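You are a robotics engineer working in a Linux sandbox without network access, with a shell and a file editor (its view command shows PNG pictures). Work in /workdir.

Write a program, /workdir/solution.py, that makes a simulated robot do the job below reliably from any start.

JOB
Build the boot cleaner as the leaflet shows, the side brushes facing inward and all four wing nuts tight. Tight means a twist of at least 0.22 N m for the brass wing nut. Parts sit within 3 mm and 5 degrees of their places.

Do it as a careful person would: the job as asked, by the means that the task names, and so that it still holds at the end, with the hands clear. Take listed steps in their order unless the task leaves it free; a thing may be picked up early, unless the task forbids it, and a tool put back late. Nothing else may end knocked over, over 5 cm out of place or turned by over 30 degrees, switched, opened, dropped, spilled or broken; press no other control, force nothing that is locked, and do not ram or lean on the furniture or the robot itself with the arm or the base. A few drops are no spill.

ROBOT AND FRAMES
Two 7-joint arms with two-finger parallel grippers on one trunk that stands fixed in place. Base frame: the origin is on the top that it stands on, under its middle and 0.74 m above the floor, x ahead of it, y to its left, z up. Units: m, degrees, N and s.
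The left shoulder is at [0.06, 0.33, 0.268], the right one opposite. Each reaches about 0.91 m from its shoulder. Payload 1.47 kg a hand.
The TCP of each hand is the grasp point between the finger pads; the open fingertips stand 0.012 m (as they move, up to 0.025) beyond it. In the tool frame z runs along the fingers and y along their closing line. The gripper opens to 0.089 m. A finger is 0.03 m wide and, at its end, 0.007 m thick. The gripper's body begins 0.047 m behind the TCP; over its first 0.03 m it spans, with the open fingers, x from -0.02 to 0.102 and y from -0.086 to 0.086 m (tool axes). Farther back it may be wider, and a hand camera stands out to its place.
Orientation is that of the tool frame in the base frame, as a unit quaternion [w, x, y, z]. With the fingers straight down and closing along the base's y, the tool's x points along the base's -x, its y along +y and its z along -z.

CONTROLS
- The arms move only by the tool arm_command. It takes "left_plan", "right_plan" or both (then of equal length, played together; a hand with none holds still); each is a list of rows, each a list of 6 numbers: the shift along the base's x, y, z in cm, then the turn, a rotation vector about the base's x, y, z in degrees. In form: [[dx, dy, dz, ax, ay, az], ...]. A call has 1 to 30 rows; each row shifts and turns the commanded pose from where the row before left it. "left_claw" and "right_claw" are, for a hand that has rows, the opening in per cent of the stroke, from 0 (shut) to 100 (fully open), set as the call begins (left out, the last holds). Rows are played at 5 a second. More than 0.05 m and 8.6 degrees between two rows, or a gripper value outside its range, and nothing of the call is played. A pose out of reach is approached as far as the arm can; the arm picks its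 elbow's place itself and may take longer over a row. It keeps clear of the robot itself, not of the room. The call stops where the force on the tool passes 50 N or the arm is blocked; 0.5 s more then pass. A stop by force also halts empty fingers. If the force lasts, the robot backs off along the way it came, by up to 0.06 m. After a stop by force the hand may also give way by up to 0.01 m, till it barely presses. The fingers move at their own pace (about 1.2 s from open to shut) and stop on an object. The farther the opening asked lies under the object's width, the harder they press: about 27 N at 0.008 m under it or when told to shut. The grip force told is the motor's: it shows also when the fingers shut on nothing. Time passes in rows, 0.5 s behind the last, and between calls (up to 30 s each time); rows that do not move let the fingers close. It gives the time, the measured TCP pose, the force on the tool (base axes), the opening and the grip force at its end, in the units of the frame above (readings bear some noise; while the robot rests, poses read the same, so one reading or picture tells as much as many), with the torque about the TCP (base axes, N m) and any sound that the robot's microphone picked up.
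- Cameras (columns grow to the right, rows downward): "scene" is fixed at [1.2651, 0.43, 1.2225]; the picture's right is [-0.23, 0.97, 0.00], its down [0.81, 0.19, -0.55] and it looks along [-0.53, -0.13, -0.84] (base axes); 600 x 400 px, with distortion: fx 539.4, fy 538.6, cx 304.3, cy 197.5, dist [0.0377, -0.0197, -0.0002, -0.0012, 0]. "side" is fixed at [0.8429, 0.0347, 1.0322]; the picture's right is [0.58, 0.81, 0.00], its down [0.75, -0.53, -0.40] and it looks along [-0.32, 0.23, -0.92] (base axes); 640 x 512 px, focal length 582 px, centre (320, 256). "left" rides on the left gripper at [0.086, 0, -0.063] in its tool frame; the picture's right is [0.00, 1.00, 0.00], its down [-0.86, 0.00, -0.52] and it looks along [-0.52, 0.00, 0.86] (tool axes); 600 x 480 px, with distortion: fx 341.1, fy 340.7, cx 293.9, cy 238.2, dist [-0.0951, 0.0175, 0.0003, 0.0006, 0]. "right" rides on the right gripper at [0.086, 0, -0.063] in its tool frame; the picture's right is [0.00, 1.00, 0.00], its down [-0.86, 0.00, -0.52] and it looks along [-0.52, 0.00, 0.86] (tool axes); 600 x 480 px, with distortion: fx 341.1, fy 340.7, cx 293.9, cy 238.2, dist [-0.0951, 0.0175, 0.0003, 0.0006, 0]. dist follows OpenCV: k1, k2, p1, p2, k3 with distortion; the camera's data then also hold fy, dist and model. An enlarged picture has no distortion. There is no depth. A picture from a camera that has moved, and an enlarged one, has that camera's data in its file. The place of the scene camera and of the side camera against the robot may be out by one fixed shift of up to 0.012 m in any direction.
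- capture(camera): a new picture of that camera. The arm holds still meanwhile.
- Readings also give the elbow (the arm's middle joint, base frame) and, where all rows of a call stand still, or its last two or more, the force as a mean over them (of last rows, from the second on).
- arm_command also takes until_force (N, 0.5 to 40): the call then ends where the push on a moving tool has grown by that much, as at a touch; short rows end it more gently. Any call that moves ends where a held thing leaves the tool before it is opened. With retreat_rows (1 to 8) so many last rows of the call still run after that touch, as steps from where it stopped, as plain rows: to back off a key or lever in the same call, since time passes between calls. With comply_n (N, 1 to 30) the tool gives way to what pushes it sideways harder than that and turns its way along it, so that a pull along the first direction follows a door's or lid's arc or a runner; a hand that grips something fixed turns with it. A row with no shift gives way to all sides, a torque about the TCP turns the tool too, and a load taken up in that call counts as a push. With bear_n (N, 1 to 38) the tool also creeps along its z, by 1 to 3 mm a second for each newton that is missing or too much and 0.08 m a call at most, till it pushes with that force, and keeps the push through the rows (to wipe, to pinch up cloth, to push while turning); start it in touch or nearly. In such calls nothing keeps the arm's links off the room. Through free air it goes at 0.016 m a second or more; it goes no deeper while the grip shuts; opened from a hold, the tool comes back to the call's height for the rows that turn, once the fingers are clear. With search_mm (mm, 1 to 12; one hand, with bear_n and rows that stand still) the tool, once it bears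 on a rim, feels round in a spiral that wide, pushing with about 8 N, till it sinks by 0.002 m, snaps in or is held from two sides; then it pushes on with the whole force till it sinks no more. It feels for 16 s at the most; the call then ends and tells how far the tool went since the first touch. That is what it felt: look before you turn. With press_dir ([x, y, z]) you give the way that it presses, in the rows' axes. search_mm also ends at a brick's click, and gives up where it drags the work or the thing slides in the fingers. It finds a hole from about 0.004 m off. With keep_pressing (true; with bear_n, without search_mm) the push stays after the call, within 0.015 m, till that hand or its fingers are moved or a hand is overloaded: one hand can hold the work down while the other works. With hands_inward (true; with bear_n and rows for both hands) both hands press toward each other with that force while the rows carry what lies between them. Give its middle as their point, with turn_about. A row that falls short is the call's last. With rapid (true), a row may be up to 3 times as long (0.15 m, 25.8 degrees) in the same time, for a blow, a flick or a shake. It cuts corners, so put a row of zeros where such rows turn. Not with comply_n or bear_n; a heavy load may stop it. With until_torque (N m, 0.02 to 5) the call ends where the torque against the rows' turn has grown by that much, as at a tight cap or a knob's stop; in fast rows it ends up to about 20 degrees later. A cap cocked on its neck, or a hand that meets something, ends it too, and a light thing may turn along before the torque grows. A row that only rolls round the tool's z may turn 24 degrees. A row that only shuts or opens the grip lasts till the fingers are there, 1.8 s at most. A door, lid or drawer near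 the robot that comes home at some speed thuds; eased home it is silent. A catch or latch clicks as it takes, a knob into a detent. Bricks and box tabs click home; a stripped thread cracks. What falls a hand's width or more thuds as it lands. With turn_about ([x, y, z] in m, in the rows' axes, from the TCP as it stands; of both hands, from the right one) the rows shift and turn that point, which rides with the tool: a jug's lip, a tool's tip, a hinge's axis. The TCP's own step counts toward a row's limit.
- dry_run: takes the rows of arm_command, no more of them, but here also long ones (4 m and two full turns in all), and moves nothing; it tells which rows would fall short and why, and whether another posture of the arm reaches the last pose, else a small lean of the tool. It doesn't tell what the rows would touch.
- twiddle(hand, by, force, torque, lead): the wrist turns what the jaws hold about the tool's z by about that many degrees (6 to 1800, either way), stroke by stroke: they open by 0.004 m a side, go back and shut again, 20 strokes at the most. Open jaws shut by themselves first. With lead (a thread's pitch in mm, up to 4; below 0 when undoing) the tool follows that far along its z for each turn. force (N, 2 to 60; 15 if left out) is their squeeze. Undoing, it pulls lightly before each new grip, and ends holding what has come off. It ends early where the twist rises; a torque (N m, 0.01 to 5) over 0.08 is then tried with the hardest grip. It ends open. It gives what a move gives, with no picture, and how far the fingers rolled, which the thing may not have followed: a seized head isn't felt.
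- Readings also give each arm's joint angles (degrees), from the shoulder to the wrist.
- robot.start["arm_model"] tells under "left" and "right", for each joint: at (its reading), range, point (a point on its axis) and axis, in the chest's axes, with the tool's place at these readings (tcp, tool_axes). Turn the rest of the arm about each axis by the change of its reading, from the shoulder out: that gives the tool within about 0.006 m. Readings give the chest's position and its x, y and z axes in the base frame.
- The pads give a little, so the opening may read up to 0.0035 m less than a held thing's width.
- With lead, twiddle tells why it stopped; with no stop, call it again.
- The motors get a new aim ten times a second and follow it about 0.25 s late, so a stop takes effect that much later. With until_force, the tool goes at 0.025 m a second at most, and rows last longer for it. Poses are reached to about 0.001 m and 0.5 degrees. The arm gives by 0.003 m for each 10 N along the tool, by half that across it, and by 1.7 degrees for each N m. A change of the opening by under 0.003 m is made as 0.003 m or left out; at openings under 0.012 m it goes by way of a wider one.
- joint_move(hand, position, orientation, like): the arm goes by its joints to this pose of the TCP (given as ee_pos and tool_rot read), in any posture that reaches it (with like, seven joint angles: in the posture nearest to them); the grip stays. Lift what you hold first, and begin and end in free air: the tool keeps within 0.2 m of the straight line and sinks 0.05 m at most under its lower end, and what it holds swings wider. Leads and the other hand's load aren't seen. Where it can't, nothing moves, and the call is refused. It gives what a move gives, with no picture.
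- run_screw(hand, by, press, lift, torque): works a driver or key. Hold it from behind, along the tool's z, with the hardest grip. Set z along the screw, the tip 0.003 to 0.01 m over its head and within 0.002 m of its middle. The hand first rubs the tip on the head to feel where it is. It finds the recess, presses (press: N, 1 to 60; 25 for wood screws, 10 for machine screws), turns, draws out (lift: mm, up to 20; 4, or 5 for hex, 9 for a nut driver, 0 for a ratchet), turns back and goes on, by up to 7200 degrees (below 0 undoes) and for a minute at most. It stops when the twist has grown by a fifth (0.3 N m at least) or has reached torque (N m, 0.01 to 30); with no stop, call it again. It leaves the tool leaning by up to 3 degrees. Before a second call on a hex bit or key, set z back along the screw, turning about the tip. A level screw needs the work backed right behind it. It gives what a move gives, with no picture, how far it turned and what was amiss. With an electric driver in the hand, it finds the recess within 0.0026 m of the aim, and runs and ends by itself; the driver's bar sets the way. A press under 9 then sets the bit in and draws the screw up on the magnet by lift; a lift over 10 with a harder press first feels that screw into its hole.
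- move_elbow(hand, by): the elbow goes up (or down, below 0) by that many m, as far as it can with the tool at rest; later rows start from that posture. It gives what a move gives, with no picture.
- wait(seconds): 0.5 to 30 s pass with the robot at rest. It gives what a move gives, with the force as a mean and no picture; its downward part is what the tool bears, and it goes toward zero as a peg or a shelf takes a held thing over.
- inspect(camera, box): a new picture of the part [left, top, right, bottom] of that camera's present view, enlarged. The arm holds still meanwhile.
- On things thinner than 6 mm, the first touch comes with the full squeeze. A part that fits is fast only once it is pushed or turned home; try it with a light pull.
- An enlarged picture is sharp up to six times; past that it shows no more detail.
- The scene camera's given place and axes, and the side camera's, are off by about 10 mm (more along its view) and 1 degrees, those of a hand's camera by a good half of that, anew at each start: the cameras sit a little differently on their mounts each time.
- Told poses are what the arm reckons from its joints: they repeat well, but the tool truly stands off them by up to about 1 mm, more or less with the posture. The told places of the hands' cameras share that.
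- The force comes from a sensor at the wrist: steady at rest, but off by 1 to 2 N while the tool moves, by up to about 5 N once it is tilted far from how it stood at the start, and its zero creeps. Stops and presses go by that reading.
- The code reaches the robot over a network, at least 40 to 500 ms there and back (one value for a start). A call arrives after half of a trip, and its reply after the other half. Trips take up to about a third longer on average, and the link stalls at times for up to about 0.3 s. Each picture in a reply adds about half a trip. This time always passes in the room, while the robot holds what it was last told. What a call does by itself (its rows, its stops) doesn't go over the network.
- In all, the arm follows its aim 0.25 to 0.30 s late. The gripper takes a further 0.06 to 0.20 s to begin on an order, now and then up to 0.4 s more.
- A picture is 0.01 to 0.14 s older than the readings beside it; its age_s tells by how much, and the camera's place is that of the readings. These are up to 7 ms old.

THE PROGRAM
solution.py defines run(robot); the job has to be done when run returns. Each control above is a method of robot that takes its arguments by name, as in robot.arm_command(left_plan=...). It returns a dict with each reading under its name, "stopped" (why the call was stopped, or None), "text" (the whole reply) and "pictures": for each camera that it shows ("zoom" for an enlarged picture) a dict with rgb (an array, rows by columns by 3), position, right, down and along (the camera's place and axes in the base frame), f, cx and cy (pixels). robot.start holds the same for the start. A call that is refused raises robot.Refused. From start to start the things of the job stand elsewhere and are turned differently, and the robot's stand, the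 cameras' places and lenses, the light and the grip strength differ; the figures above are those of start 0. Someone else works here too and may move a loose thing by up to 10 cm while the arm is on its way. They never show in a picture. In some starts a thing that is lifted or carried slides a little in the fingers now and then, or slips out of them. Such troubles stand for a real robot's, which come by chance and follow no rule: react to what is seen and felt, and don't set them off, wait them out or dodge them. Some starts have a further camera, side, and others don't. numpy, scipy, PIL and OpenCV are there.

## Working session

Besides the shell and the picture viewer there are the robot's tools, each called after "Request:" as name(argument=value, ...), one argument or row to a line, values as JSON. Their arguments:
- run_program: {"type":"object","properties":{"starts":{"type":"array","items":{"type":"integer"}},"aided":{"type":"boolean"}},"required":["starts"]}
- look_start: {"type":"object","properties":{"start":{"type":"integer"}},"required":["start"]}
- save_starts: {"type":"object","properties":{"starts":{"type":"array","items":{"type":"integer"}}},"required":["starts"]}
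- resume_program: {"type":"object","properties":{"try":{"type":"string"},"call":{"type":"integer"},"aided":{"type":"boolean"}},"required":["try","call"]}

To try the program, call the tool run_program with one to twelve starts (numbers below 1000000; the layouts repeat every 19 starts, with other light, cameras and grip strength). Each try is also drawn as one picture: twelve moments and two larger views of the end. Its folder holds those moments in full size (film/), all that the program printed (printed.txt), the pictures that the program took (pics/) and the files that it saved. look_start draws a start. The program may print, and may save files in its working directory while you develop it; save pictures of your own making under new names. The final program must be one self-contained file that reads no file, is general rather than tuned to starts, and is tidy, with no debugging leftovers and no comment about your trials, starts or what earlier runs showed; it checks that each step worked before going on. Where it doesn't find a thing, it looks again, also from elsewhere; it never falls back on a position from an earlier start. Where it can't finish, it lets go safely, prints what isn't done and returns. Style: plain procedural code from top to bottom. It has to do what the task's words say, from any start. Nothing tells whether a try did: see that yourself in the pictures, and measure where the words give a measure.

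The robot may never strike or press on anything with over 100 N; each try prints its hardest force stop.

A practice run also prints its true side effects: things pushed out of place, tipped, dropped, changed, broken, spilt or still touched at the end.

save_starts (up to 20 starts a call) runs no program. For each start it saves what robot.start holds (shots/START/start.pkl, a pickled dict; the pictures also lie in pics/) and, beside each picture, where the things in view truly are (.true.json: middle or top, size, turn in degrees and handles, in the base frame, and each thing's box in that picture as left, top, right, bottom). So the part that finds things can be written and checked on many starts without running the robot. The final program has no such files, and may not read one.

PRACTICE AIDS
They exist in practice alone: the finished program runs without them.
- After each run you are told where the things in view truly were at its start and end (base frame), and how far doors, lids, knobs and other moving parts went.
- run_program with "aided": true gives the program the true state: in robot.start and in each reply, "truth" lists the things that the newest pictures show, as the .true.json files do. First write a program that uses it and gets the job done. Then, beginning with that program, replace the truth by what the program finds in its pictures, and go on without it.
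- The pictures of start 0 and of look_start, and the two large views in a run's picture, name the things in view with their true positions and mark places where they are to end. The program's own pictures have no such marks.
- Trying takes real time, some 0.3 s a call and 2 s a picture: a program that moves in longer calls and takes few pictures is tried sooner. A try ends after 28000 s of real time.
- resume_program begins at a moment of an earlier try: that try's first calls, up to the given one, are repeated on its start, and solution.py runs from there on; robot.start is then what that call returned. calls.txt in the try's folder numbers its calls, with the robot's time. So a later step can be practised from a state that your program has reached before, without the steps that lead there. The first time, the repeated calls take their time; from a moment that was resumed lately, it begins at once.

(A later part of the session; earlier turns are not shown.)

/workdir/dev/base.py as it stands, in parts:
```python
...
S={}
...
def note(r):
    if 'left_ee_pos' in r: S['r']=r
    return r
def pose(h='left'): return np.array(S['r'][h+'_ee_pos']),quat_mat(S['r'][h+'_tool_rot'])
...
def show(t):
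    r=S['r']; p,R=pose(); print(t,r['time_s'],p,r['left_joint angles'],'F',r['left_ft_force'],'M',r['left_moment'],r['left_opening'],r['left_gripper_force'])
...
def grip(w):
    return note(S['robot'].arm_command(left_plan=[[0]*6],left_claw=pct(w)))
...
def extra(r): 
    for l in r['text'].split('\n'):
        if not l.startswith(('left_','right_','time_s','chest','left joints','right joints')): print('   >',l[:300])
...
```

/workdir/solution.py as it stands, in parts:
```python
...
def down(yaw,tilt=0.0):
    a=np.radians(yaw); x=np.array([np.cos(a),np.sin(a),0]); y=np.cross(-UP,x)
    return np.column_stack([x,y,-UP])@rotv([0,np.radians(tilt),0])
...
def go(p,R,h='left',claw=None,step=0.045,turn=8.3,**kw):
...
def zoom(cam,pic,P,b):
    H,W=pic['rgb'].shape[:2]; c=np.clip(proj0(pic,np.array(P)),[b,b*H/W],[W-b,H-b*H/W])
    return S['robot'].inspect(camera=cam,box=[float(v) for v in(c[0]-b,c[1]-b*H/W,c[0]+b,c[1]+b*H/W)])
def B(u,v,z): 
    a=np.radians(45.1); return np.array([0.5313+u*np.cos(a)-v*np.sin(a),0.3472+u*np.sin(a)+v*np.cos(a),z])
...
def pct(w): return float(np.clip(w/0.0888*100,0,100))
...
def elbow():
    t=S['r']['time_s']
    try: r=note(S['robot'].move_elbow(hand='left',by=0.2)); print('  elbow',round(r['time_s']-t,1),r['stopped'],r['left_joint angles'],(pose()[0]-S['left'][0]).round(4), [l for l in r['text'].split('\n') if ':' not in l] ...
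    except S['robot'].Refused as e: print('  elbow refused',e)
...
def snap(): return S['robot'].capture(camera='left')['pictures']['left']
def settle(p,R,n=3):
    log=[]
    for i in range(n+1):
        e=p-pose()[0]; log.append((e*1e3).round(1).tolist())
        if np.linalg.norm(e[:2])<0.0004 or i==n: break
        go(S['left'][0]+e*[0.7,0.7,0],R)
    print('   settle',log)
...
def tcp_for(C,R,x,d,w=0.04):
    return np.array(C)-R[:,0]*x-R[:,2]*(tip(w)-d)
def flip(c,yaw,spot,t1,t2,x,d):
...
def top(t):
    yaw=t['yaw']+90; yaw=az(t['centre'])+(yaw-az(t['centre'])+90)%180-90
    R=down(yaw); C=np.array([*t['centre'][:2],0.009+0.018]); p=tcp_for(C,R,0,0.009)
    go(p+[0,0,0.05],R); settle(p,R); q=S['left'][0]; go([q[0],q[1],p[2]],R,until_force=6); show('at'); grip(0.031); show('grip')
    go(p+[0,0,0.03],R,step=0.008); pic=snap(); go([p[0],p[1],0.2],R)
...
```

View /workdir/tmp/a.png

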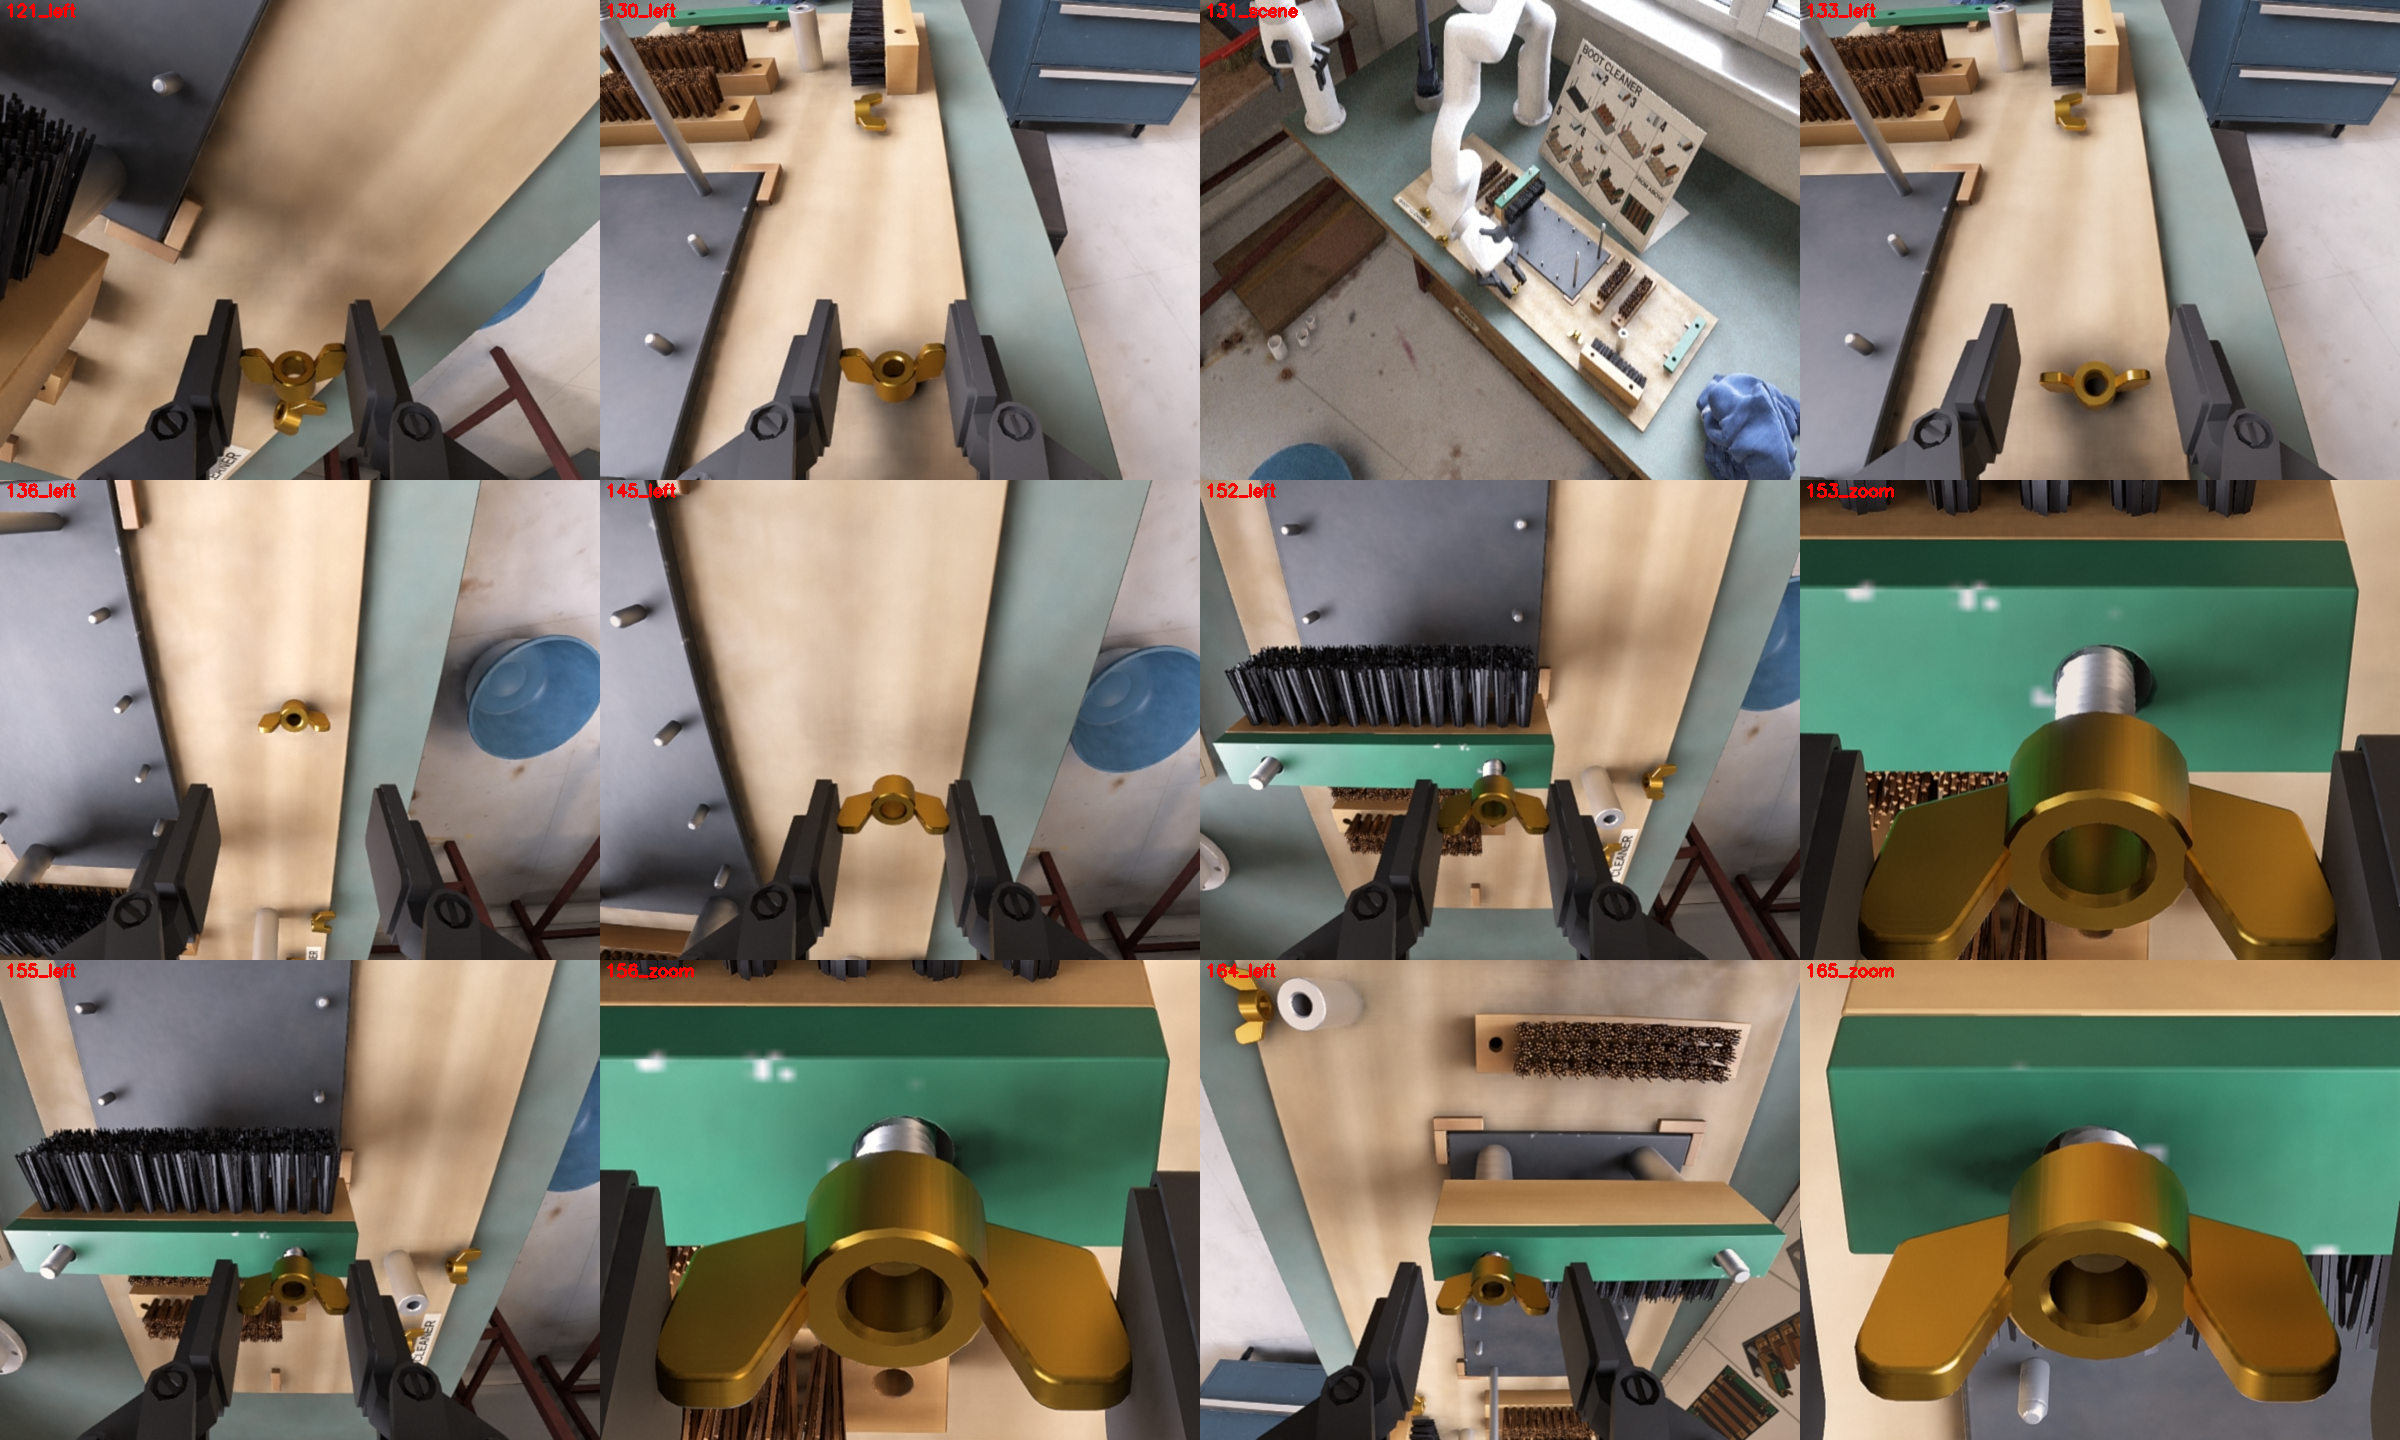

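```bash
cd /workdir; cp dev/base.py solution.py; cat >> solution.py <<'E'

def run(robot):
    S['robot']=robot; r=note(robot.wait(seconds=0.5)); S['left']=pose(); show('start')
    for k in range(3):
        r=note(robot.twiddle(hand='left',by=1800,force=15,torque=0.3,lead=1.25)); show('tw'); extra(r); print(list(r.keys()))
        r2=robot.capture(camera='left'); print([t for t in r2.get('truth',[]) if 'nut' in t['name'] and t['centre'][2]>0.1])
        if r['stopped'] or pose()[0][2]<0.1495: break
    S['left']=pose()
    grip(0.031); show('grip')
    for k in range(6):
        r=note(robot.arm_command(left_plan=[[0,0,0,0,0,-3]]*2,until_torque=0.4)); show('turn'); extra(r)
        if r['left_moment'][2]>0.4: break
    r2=robot.capture(camera='left'); print([t for t in r2.get('truth',[]) if 'nut' in t['name'] and t['centre'][2]>0.1])
    grip(0.056)
E
```

```text
(no output)
```

Request:
resume_program(
  try="010_start2",
  call=138,
  aided=true,
)

```text
start 2: the program ran to its end; ended at 275 s after 12 calls; force stops 0; side effects: none; picture: runs/011_start2/film.png
truly, at the start (base frame, m): sole brush middle [0.385, 0.223, 0.03], turned 45.0 degrees; sole brush middle [0.342, 0.179, 0.03], turned 45.0 degrees; sole brush middle [0.654, 0.491, 0.03], turned 45.0 degrees; sole brush middle [0.698, 0.535, 0.03], turned 45.0 degrees; side brush middle [0.291, 0.128, 0.029], turned 45.0 degrees; top rail middle [0.243, 0.08, 0.021], turned 45.0 degrees; side brush middle [0.853, 0.458, 0.029], turned 137.0 degrees; top rail middle [0.797, 0.634, 0.021], turned 45.0 degrees; spacer sleeve middle [0.476, 0.101, 0.034], turned -11.0 degrees; spacer sleeve middle [0.609, 0.26, 0.034], turned -88.0 degrees; spacer sleeve middle [0.58, 0.215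, 0.034], turned 40.0 degrees; spacer sleeve middle [0.792, 0.486, 0.034], turned -124.0 degrees; brass wing nut middle [0.425, 0.013, 0.017], turned 40.0 degrees; brass wing nut middle [0.512, 0.063, 0.017], turned 43.0 degrees; brass wing nut middle [0.535, 0.144, 0.017], turned 165.0 degrees; brass wing nut middle [0.77, 0.385, 0.017], turned 51.0 degrees
truly, at the end (base frame, m): sole brush middle [0.385, 0.223, 0.03], turned 45.0 degrees; sole brush middle [0.342, 0.179, 0.03], turned 45.0 degrees; sole brush middle [0.654, 0.491, 0.03], turned 45.0 degrees; sole brush middle [0.698, 0.535, 0.03], turned 45.0 degrees; side brush middle [0.456, 0.272, 0.087], turned 45.0 degrees; top rail middle [0.445, 0.263, 0.112], turned 45.0 degrees; side brush middle [0.853, 0.458, 0.029], turned 137.0 degrees; top rail middle [0.797, 0.634, 0.021], turned 45.0 degrees; spacer sleeve middle [0.476, 0.101, 0.034], turned -11.0 degrees; spacer sleeve middle [0.412, 0.298, 0.042], turned -88.0 degrees; spacer sleeve middle [0.482, 0.228, 0.042], turned 50.0 degrees; spacer sleeve middle [0.792, 0.486, 0.034], turned -124.0 degrees; brass wing nut middle [0.426, 0.013, 0.017], turned 40.0 degrees; brass wing nut middle [0.512, 0.063, 0.017], turned 43.0 degrees; brass wing nut middle [0.522, 0.189, 0.017], turned -110.0 degrees; brass wing nut middle [0.77, 0.385, 0.017], turned 51.0 degrees
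start 192.9 [0.4823 0.2266 0.1412] [2.7, 0.1, 11.0, 132.1, 0.2, 47.7, -121.3] F [0.5, 0.0, 0.3] M [0.01, 0.08, 0.0] 0.0496 0.0
tw 262.7 [0.4833 0.228  0.1417] [5.6, 0.5, 7.9, 131.5, 0.2, 48.4, -151.0] F [0.4, -0.4, 0.4] M [0.06, 0.06, 0.0] 0.0143 0.0
   > fingers rolled: 930.0
   > strokes: 8
['stopped', 'text', 'time_s', 'left_ee_pos', 'left_tool_rot', 'left_ft_force', 'left_mean force', 'left_moment', 'left_opening', 'left_gripper_force', 'left_joint angles', 'left_elbow', 'right_ee_pos', 'right_tool_rot', 'right_ft_force', 'right_mean force', 'right_moment', 'right_opening', 'right_gripper_force', 'right_joint angles', 'right_elbow', 'chest position', 'chest axes', 'fingers rolled', 'strokes', 'truth', 'pictures']
[]
grip 264.3 [0.4832 0.228  0.1416] [5.6, 0.5, 7.9, 131.5, 0.2, 48.4, -151.0] F [0.4, -0.2, 0.1] M [0.04, 0.06, 0.0] 0.0313 0.1
turn 265.5 [0.4833 0.228  0.1415] [5.6, 0.5, 7.9, 131.5, 0.1, 48.4, -156.8] F [0.5, -0.3, 0.1] M [0.05, 0.08, 0.0] 0.0313 0.0
turn 266.6 [0.4833 0.228  0.1415] [5.6, 0.5, 8.0, 131.5, 0.0, 48.4, -162.8] F [0.5, -0.3, 0.1] M [0.05, 0.08, 0.0] 0.0313 0.1
turn 267.7 [0.4829 0.228  0.1414] [5.6, 0.5, 8.0, 131.6, 0.0, 48.4, -168.5] F [0.4, -0.4, 0.2] M [0.05, 0.08, 0.0] 0.0313 0.0
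turn 268.8 [0.4831 0.228  0.1413] [5.5, 0.5, 8.0, 131.6, -0.1, 48.4, -174.8] F [0.5, -0.4, 0.2] M [0.06, 0.07, 0.01] 0.0313 0.1
turn 271.9 [0.4829 0.2276 0.1416] [-71.6, 39.7, 93.3, 128.8, -45.9, 63.3, -146.7] F [0.0, -0.4, 0.8] M [0.04, 0.03, 0.0] 0.0313 0.1
turn 273.0 [0.483  0.228  0.1416] [-71.5, 41.0, 93.6, 128.7, -47.1, 64.1, -151.7] F [0.5, -0.4, 0.4] M [0.06, 0.08, 0.0] 0.0313 0.1
[]
```

View /workdir/runs/011_start2/film.png

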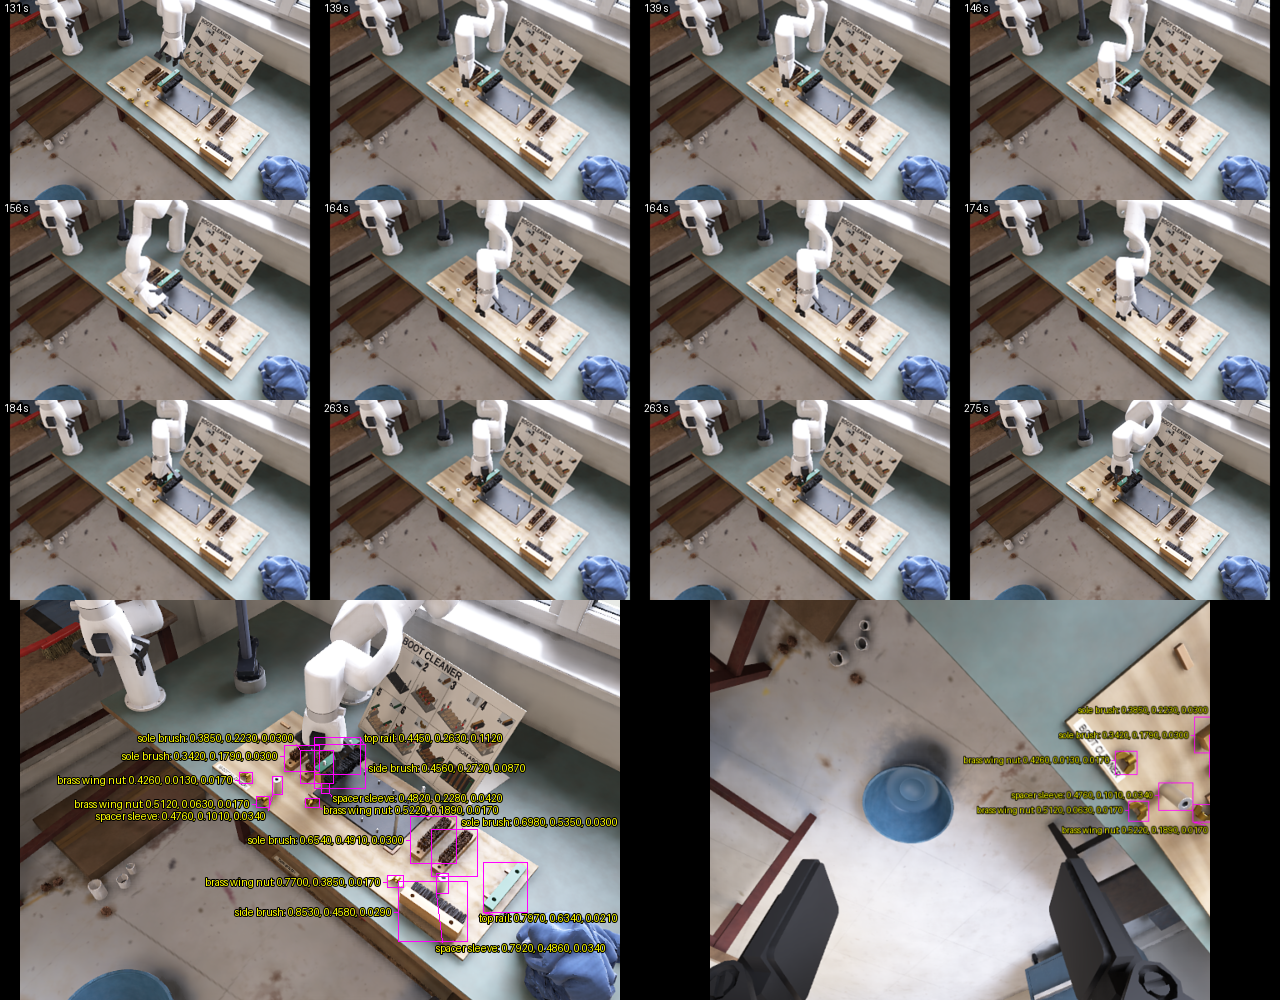

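```bash
cd /workdir; diff runs/010_start2/calls.txt runs/011_start2/calls.txt | tail -40; ls runs/011_start2 runs/011_start2/pics runs/011_start2/film
```

```text
> 111 164.1 s arm_command
> 112 164.3 s capture
> 113 165.3 s arm_command
> 114 166.2 s arm_command
> 115 167.2 s arm_command
> 116 168.1 s arm_command
> 117 170.8 s arm_command
> 118 172.1 s arm_command
> 119 173.6 s arm_command
> 120 173.8 s capture
> 121 175.4 s arm_command
> 122 177.0 s arm_command
> 123 178.1 s move_elbow
> 124 179.0 s arm_command
> 125 179.9 s arm_command
> 126 180.1 s capture
> 127 180.3 s inspect
> 128 181.7 s arm_command
> 129 181.8 s capture
> 130 182.1 s inspect
> 131 183.5 s arm_command
> 132 185.0 s arm_command
> 133 186.3 s arm_command
> 134 188.1 s arm_command
> 135 189.4 s arm_command
> 136 191.2 s arm_command
> 137 191.3 s capture
> 138 191.6 s inspect
> 139 192.9 s wait
> 140 262.7 s twiddle
> 141 262.9 s capture
> 142 264.3 s arm_command
> 143 265.5 s arm_command
> 144 266.6 s arm_command
> 145 267.7 s arm_command
> 146 268.8 s arm_command
> 147 271.9 s arm_command
> 148 273.0 s arm_command
> 149 273.2 s capture
> 150 274.6 s arm_command
runs/011_start2:
calls.txt
film
film.png
pics
printed.txt
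solution.py

runs/011_start2/film:
00_131s.png
01_139s.png
02_139s.png
03_146s.png
04_156s.png
05_164s.png
06_164s.png
07_174s.png
08_184s.png
09_263s.png
10_263s.png
11_275s.png

runs/011_start2/pics:
166_zoom.json
166_zoom.png
170_left.json
170_left.png
178_left.json
178_left.png
```

```bash
cd /workdir; python3 - <<'E'
import cv2,numpy as np,glob
fs=sorted(glob.glob('runs/011_start2/film/*.png'))
ims=[]
for f in [fs[i] for i in (1,3,4,5,7,8)]:
    im=cv2.imread(f); print(im.shape); h,w=im.shape[:2]
    c=im[int(h*.3):int(h*.75),int(w*.3):int(w*.7)]; c=cv2.resize(c,(720,540),interpolation=cv2.INTER_CUBIC); cv2.putText(c,f[-11:],(5,20),0,.7,(0,0,255),2); ims.append(c)
cv2.imwrite('tmp/a.png',np.vstack([np.hstack(ims[:3]),np.hstack(ims[3:])]))
E
paste <(sed -n 89,138p runs/010_start2/calls.txt) <(sed -n 89,138p runs/011_start2/calls.txt); head -3 runs/010_start2/calls.txt
```

```text
(400, 640, 3)
(400, 640, 3)
(400, 640, 3)
(400, 640, 3)
(400, 640, 3)
(400, 640, 3)
89 131.3 s capture	89 131.3 s capture
90 132.6 s wait	90 132.6 s wait
91 133.8 s arm_command	91 133.8 s arm_command
92 137.5 s arm_command	92 137.5 s arm_command
93 138.6 s move_elbow	93 138.6 s move_elbow
94 139.9 s arm_command	94 139.9 s arm_command
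95 140.1 s capture	95 140.1 s capture
96 142.1 s arm_command	96 142.1 s arm_command
97 144.2 s arm_command	97 144.2 s arm_command
98 145.7 s arm_command	98 145.7 s arm_command
99 145.9 s capture	99 145.9 s capture
100 147.4 s arm_command	100 147.4 s arm_command
101 149.1 s arm_command	101 148.9 s arm_command
102 150.2 s move_elbow	102 150.0 s move_elbow
103 152.9 s arm_command	103 152.6 s arm_command
104 155.9 s arm_command	104 155.7 s arm_command
105 158.6 s arm_command	105 158.1 s arm_command
106 158.8 s capture	106 158.3 s capture
107 159.1 s capture	107 158.5 s capture
108 160.5 s arm_command	108 159.9 s arm_command
109 160.7 s capture	109 160.1 s capture
110 161.9 s arm_command	110 161.6 s arm_command
111 164.4 s arm_command	111 164.1 s arm_command
112 164.6 s capture	112 164.3 s capture
113 166.4 s arm_command	113 165.3 s arm_command
114 167.4 s arm_command	114 166.2 s arm_command
115 168.3 s arm_command	115 167.2 s arm_command
116 169.2 s arm_command	116 168.1 s arm_command
117 171.9 s arm_command	117 170.8 s arm_command
118 173.2 s arm_command	118 172.1 s arm_command
119 175.6 s arm_command	119 173.6 s arm_command
120 175.7 s capture	120 173.8 s capture
121 177.3 s arm_command	121 175.4 s arm_command
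122 179.0 s arm_command	122 177.0 s arm_command
123 180.0 s move_elbow	123 178.1 s move_elbow
124 180.9 s arm_command	124 179.0 s arm_command
125 181.8 s arm_command	125 179.9 s arm_command
126 182.0 s capture	126 180.1 s capture
127 182.3 s inspect	127 180.3 s inspect
128 183.7 s arm_command	128 181.7 s arm_command
129 183.8 s capture	129 181.8 s capture
130 184.1 s inspect	130 182.1 s inspect
131 185.6 s arm_command	131 183.5 s arm_command
132 187.1 s arm_command	132 185.0 s arm_command
133 188.4 s arm_command	133 186.3 s arm_command
134 189.7 s arm_command	134 188.1 s arm_command
135 191.1 s arm_command	135 189.4 s arm_command
136 192.9 s arm_command	136 191.2 s arm_command
137 193.1 s capture	137 191.3 s capture
138 193.3 s inspect	138 191.6 s inspect
1 3.1 s arm_command
2 4.9 s arm_command
3 10.5 s arm_command
```

View /workdir/tmp/a.png

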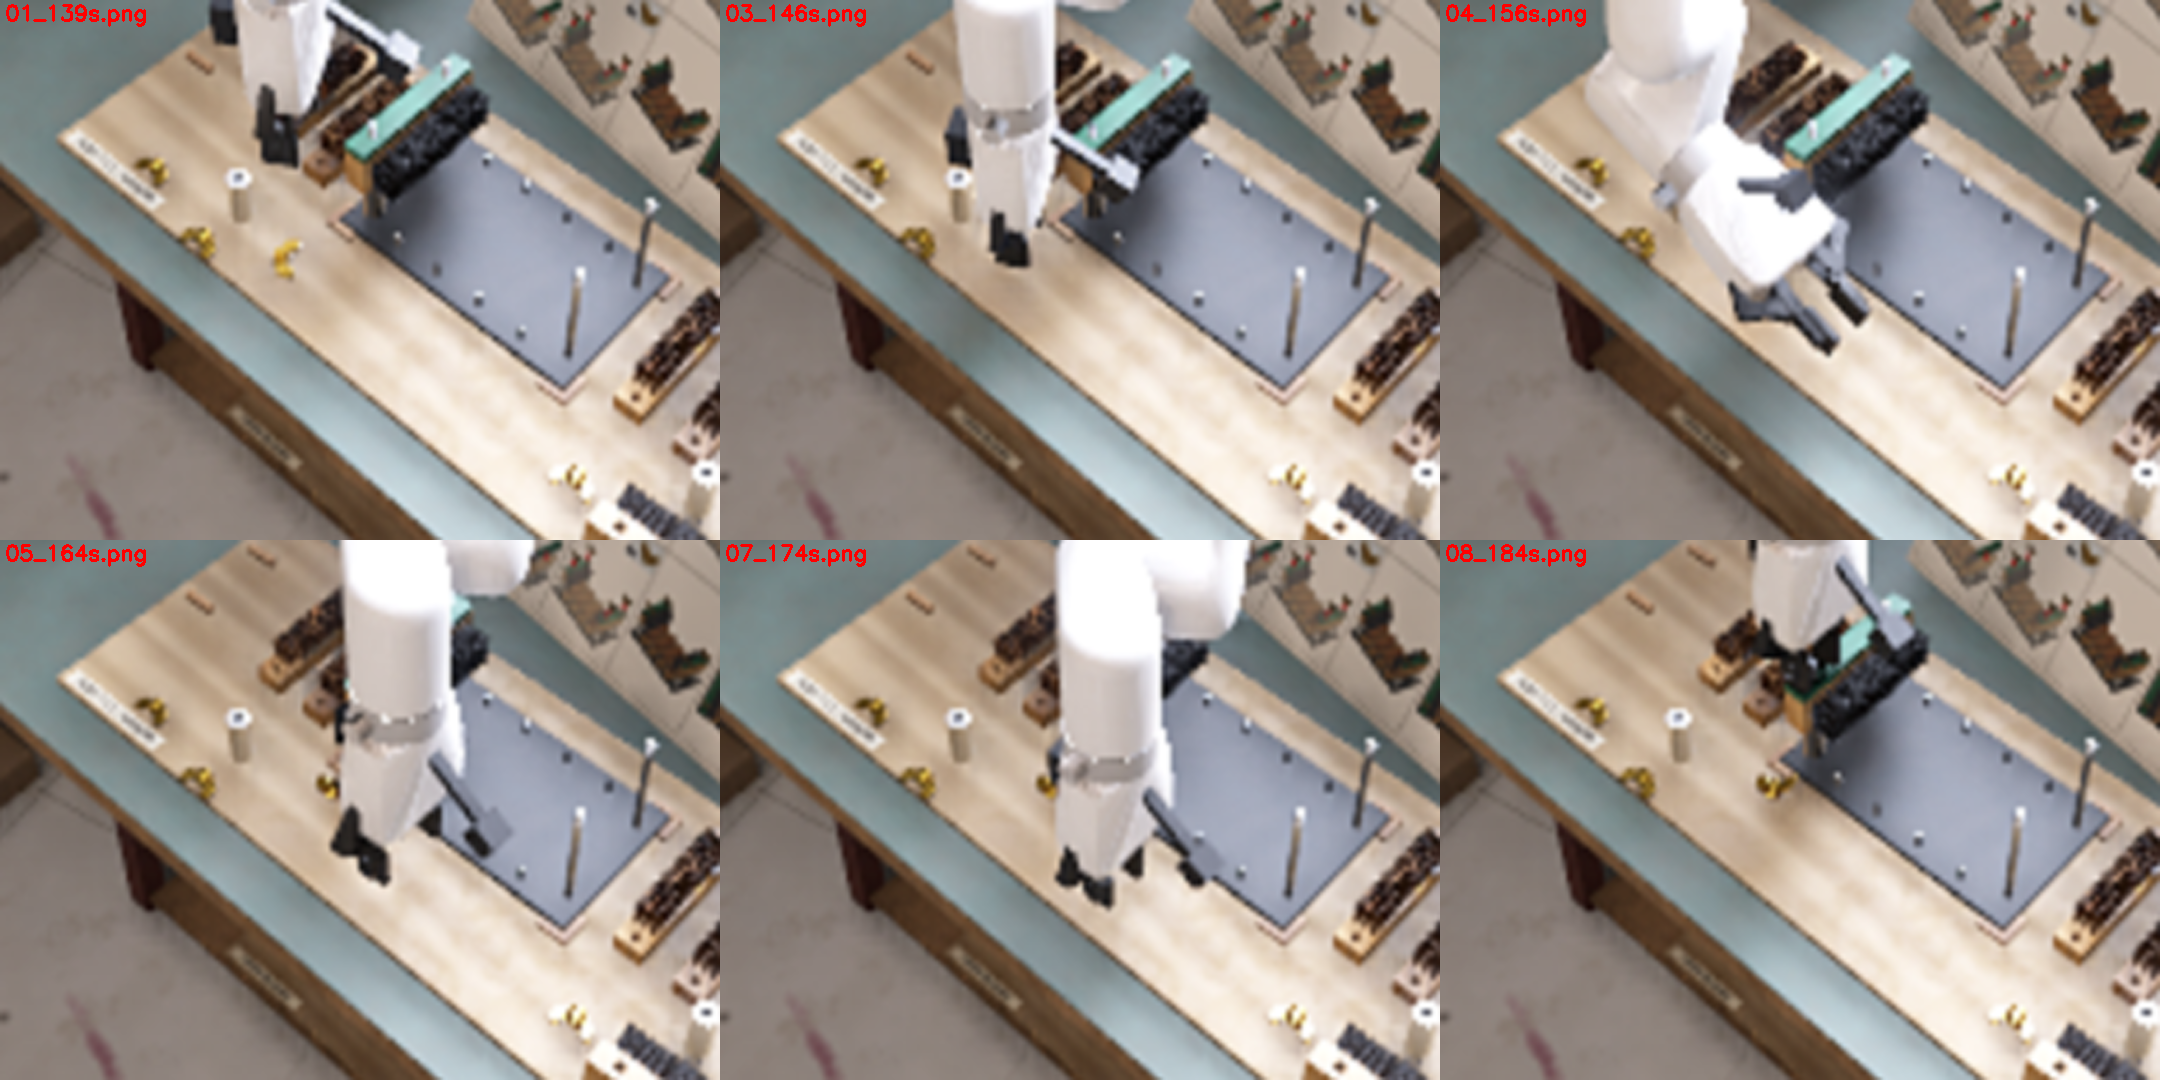

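```bash
cd /workdir; python3 - <<'E'
s=open('/workdir/runs/010_start2/solution.py').read()
a=s.index("def run(robot):")
s=s[:a]+'''def run(robot):
    S['robot']=robot; r=note(robot.wait(seconds=0.5)); S['left']=pose()
    t=flip([0.535,0.144],165,B(0.02,-0.16,0.009),0,68,-0.007,0.006)
    if t['tilt']>10: return
    top(t)
    R=down(75); p=tcp_for(B(-.118,-.05,0.127+0.018),R,0,0.009)
    go([p[0],p[1],0.2],R); elbow(); go(p+[0,0,0.004],R); settle(p,R); show('above')
    if S['r']['left_opening']<0.035: return
    q=S['left'][0]; r=go([q[0],q[1],p[2]-0.008],R,until_force=4); show('down'); print(' rest',pose()[0]-p)
    r=note(robot.arm_command(left_plan=[[0,0,0,0,0,-22.5]]*8,bear_n=4,until_torque=0.2)); show('turn'); print(' rest',pose()[0]-p); extra(r)
    Z=[[0]*6]
    for k in range(11):
        r=note(robot.arm_command(left_plan=Z*3+[[0,0,0,0,0,22.5]]*8,left_claw=pct(0.054))); show('back')
        r=note(robot.arm_command(left_plan=Z*3+[[0,0,-0.0625/8,0,0,-22.5]]*8,left_claw=pct(0.031),until_torque=0.15)); show('turn'); print(' rest',pose()[0]-p); extra(r)
        if r['stopped']: break
    pic=snap(); zoom('left',pic,B(-.118,-.05,0.12),70)
    for j in range(3):
        r=note(robot.arm_command(left_plan=Z*3+[[0,0,0,0,0,22.5]]*8,left_claw=pct(0.054))); show('back'); grip(0.031)
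        for k in range(18):
            r=note(robot.arm_command(left_plan=[[0,0,-0.0625/18,0,0,-10]])); show('step'); extra(r)
            if r['left_moment'][2]>0.35: break
        if r['left_moment'][2]>0.35: break
    r=note(robot.wait(seconds=1)); show('wait')
    grip(0.056); pic=snap(); zoom('left',pic,B(-.118,-.05,0.12),70)
    r=note(robot.arm_command(left_plan=[[0,0,3,0,0,0]]*2))
'''
open('/workdir/solution.py','w').write(s)
E
```

```text
(no output)
```

Request:
resume_program(
  try="009_start2",
  call=89,
  aided=true,
)

```text
start 2: the program ran to its end; ended at 292 s after 84 calls; force stops 0; side effects: none; picture: runs/012_start2/film.png
truly, at the start (base frame, m): sole brush middle [0.385, 0.223, 0.03], turned 45.0 degrees; sole brush middle [0.342, 0.179, 0.03], turned 45.0 degrees; sole brush middle [0.654, 0.491, 0.03], turned 45.0 degrees; sole brush middle [0.698, 0.535, 0.03], turned 45.0 degrees; side brush middle [0.291, 0.128, 0.029], turned 45.0 degrees; top rail middle [0.243, 0.08, 0.021], turned 45.0 degrees; side brush middle [0.853, 0.458, 0.029], turned 137.0 degrees; top rail middle [0.797, 0.634, 0.021], turned 45.0 degrees; spacer sleeve middle [0.476, 0.101, 0.034], turned -11.0 degrees; spacer sleeve middle [0.609, 0.26, 0.034], turned -88.0 degrees; spacer sleeve middle [0.58, 0.215, 0.034], turned 40.0 degrees; spacer sleeve middle [0.792, 0.486, 0.034], turned -124.0 degrees; brass wing nut middle [0.425, 0.013, 0.017], turned 40.0 degrees; brass wing nut middle [0.512, 0.063, 0.017], turned 43.0 degrees; brass wing nut middle [0.535, 0.144, 0.017], turned 165.0 degrees; brass wing nut middle [0.77, 0.385, 0.017], turned 51.0 degrees
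truly, at the end (base frame, m): sole brush middle [0.385, 0.223, 0.03], turned 45.0 degrees; sole brush middle [0.342, 0.179, 0.03], turned 45.0 degrees; sole brush middle [0.654, 0.491, 0.03], turned 45.0 degrees; sole brush middle [0.698, 0.535, 0.03], turned 45.0 degrees; side brush middle [0.458, 0.273, 0.087], turned 45.0 degrees; top rail middle [0.448, 0.263, 0.111], turned 45.0 degrees; side brush middle [0.853, 0.458, 0.029], turned 137.0 degrees; top rail middle [0.797, 0.634, 0.021], turned 45.0 degrees; spacer sleeve middle [0.476, 0.101, 0.034], turned -11.0 degrees; spacer sleeve middle [0.412, 0.299, 0.042], turned -88.0 degrees; spacer sleeve middle [0.482, 0.228, 0.042], turned 51.0 degrees; spacer sleeve middle [0.792, 0.486, 0.034], turned -124.0 degrees; brass wing nut middle [0.426, 0.013, 0.017], turned 40.0 degrees; brass wing nut middle [0.512, 0.063, 0.017], turned 43.0 degrees; brass wing nut middle [0.482, 0.228, 0.126], turned 148.0 degrees; brass wing nut middle [0.77, 0.385, 0.017], turned 51.0 degrees
47]
   > stopped in row 11 (left hand): the torque grew by the amount asked; the commanded pose is now the measured one
back 269.0 [0.4836 0.2282 0.1433] [6.7, 0.1, 6.7, 131.8, 0.3, 48.2, 89.0] F [0.5, -0.2, 0.3] M [0.03, 0.08, 0.0] 0.0539 0.1
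step 271.4 [0.4833 0.2282 0.1433] [6.7, 0.1, 6.7, 131.8, 0.3, 48.3, 79.4] F [0.3, -0.6, 0.2] M [0.05, 0.08, 0.27] 0.04 22.4
step 272.4 [0.4835 0.2284 0.1432] [6.7, 0.1, 6.7, 131.7, 0.2, 48.3, 69.2] F [0.3, -0.3, 0.2] M [0.05, 0.04, 0.26] 0.04 22.7
step 273.5 [0.4833 0.2281 0.1432] [6.7, 0.1, 6.8, 131.7, 0.1, 48.4, 59.1] F [-0.2, 0.5, 0.8] M [0.05, 0.06, 0.11] 0.0397 26.2
step 275.1 [0.4831 0.228  0.1432] [6.8, 0.1, 6.8, 131.7, 0.0, 48.5, 49.0] F [0.9, 0.0, 0.2] M [-0.01, 0.03, -0.16] 0.0375 26.2
step 276.0 [0.483  0.228  0.1433] [6.8, 0.1, 6.8, 131.7, -0.1, 48.5, 39.1] F [0.0, 0.1, 0.6] M [0.04, 0.08, -0.21] 0.0344 18.2
step 277.6 [0.4831 0.2282 0.1434] [6.8, 0.2, 6.8, 131.5, -0.2, 48.7, 29.3] F [0.5, -0.2, 0.3] M [0.02, 0.08, 0.01] 0.0304 0.0
   > stopped in row 1 (left hand): the held thing left the tool; the commanded pose is now the measured one
step 278.5 [0.4832 0.2281 0.1436] [6.8, 0.1, 6.9, 131.6, -0.3, 48.6, 19.2] F [0.5, -0.3, 0.4] M [0.05, 0.08, 0.0] 0.0304 0.1
step 279.5 [0.4832 0.2281 0.1435] [6.8, 0.1, 6.9, 131.6, -0.4, 48.6, 9.6] F [0.4, -0.2, 0.3] M [0.03, 0.07, 0.01] 0.0304 0.1
step 280.4 [0.4833 0.2281 0.1435] [6.8, 0.1, 6.9, 131.6, -0.5, 48.5, -0.4] F [0.4, 0.0, 0.4] M [0.0, 0.07, 0.01] 0.0304 0.0
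step 281.3 [0.4834 0.2281 0.1435] [6.8, 0.1, 6.9, 131.7, -0.5, 48.4, -10.4] F [0.5, -0.3, 0.4] M [0.05, 0.08, 0.01] 0.0304 0.0
step 282.2 [0.4834 0.2281 0.1435] [6.8, 0.0, 6.9, 131.8, -0.6, 48.3, -20.3] F [0.3, -0.4, 0.5] M [0.07, 0.05, 0.01] 0.0304 0.0
step 283.1 [0.4835 0.2281 0.1434] [6.8, 0.0, 6.9, 131.8, -0.6, 48.1, -30.1] F [0.4, -0.2, 0.3] M [0.03, 0.07, 0.0] 0.0304 0.1
step 284.1 [0.4822 0.2279 0.1435] [6.8, -0.2, 6.9, 132.1, -0.6, 48.0, -40.2] F [0.6, -0.2, 0.3] M [0.03, 0.09, 0.0] 0.0304 0.0
step 285.0 [0.4831 0.2281 0.1434] [6.8, -0.1, 6.9, 132.1, -0.6, 47.9, -50.3] F [0.8, 0.1, 0.2] M [0.04, 0.07, 0.04] 0.0316 2.6
step 286.6 [0.4831 0.2282 0.1433] [6.8, -0.2, 6.9, 132.2, -0.6, 47.8, -60.2] F [0.2, -0.2, 0.6] M [0.03, 0.03, 0.17] 0.0341 15.1
step 287.5 [0.4831 0.2282 0.1433] [6.8, -0.2, 6.8, 132.2, -0.5, 47.7, -69.7] F [0.2, -0.5, 0.6] M [0.02, 0.04, 0.41] 0.0341 14.7
wait 289.2 [0.4831 0.2282 0.1433] [6.8, -0.2, 6.8, 132.2, -0.5, 47.7, -70.0] F [0.2, -0.2, 0.6] M [0.04, 0.07, 0.2] 0.0341 15.2
```

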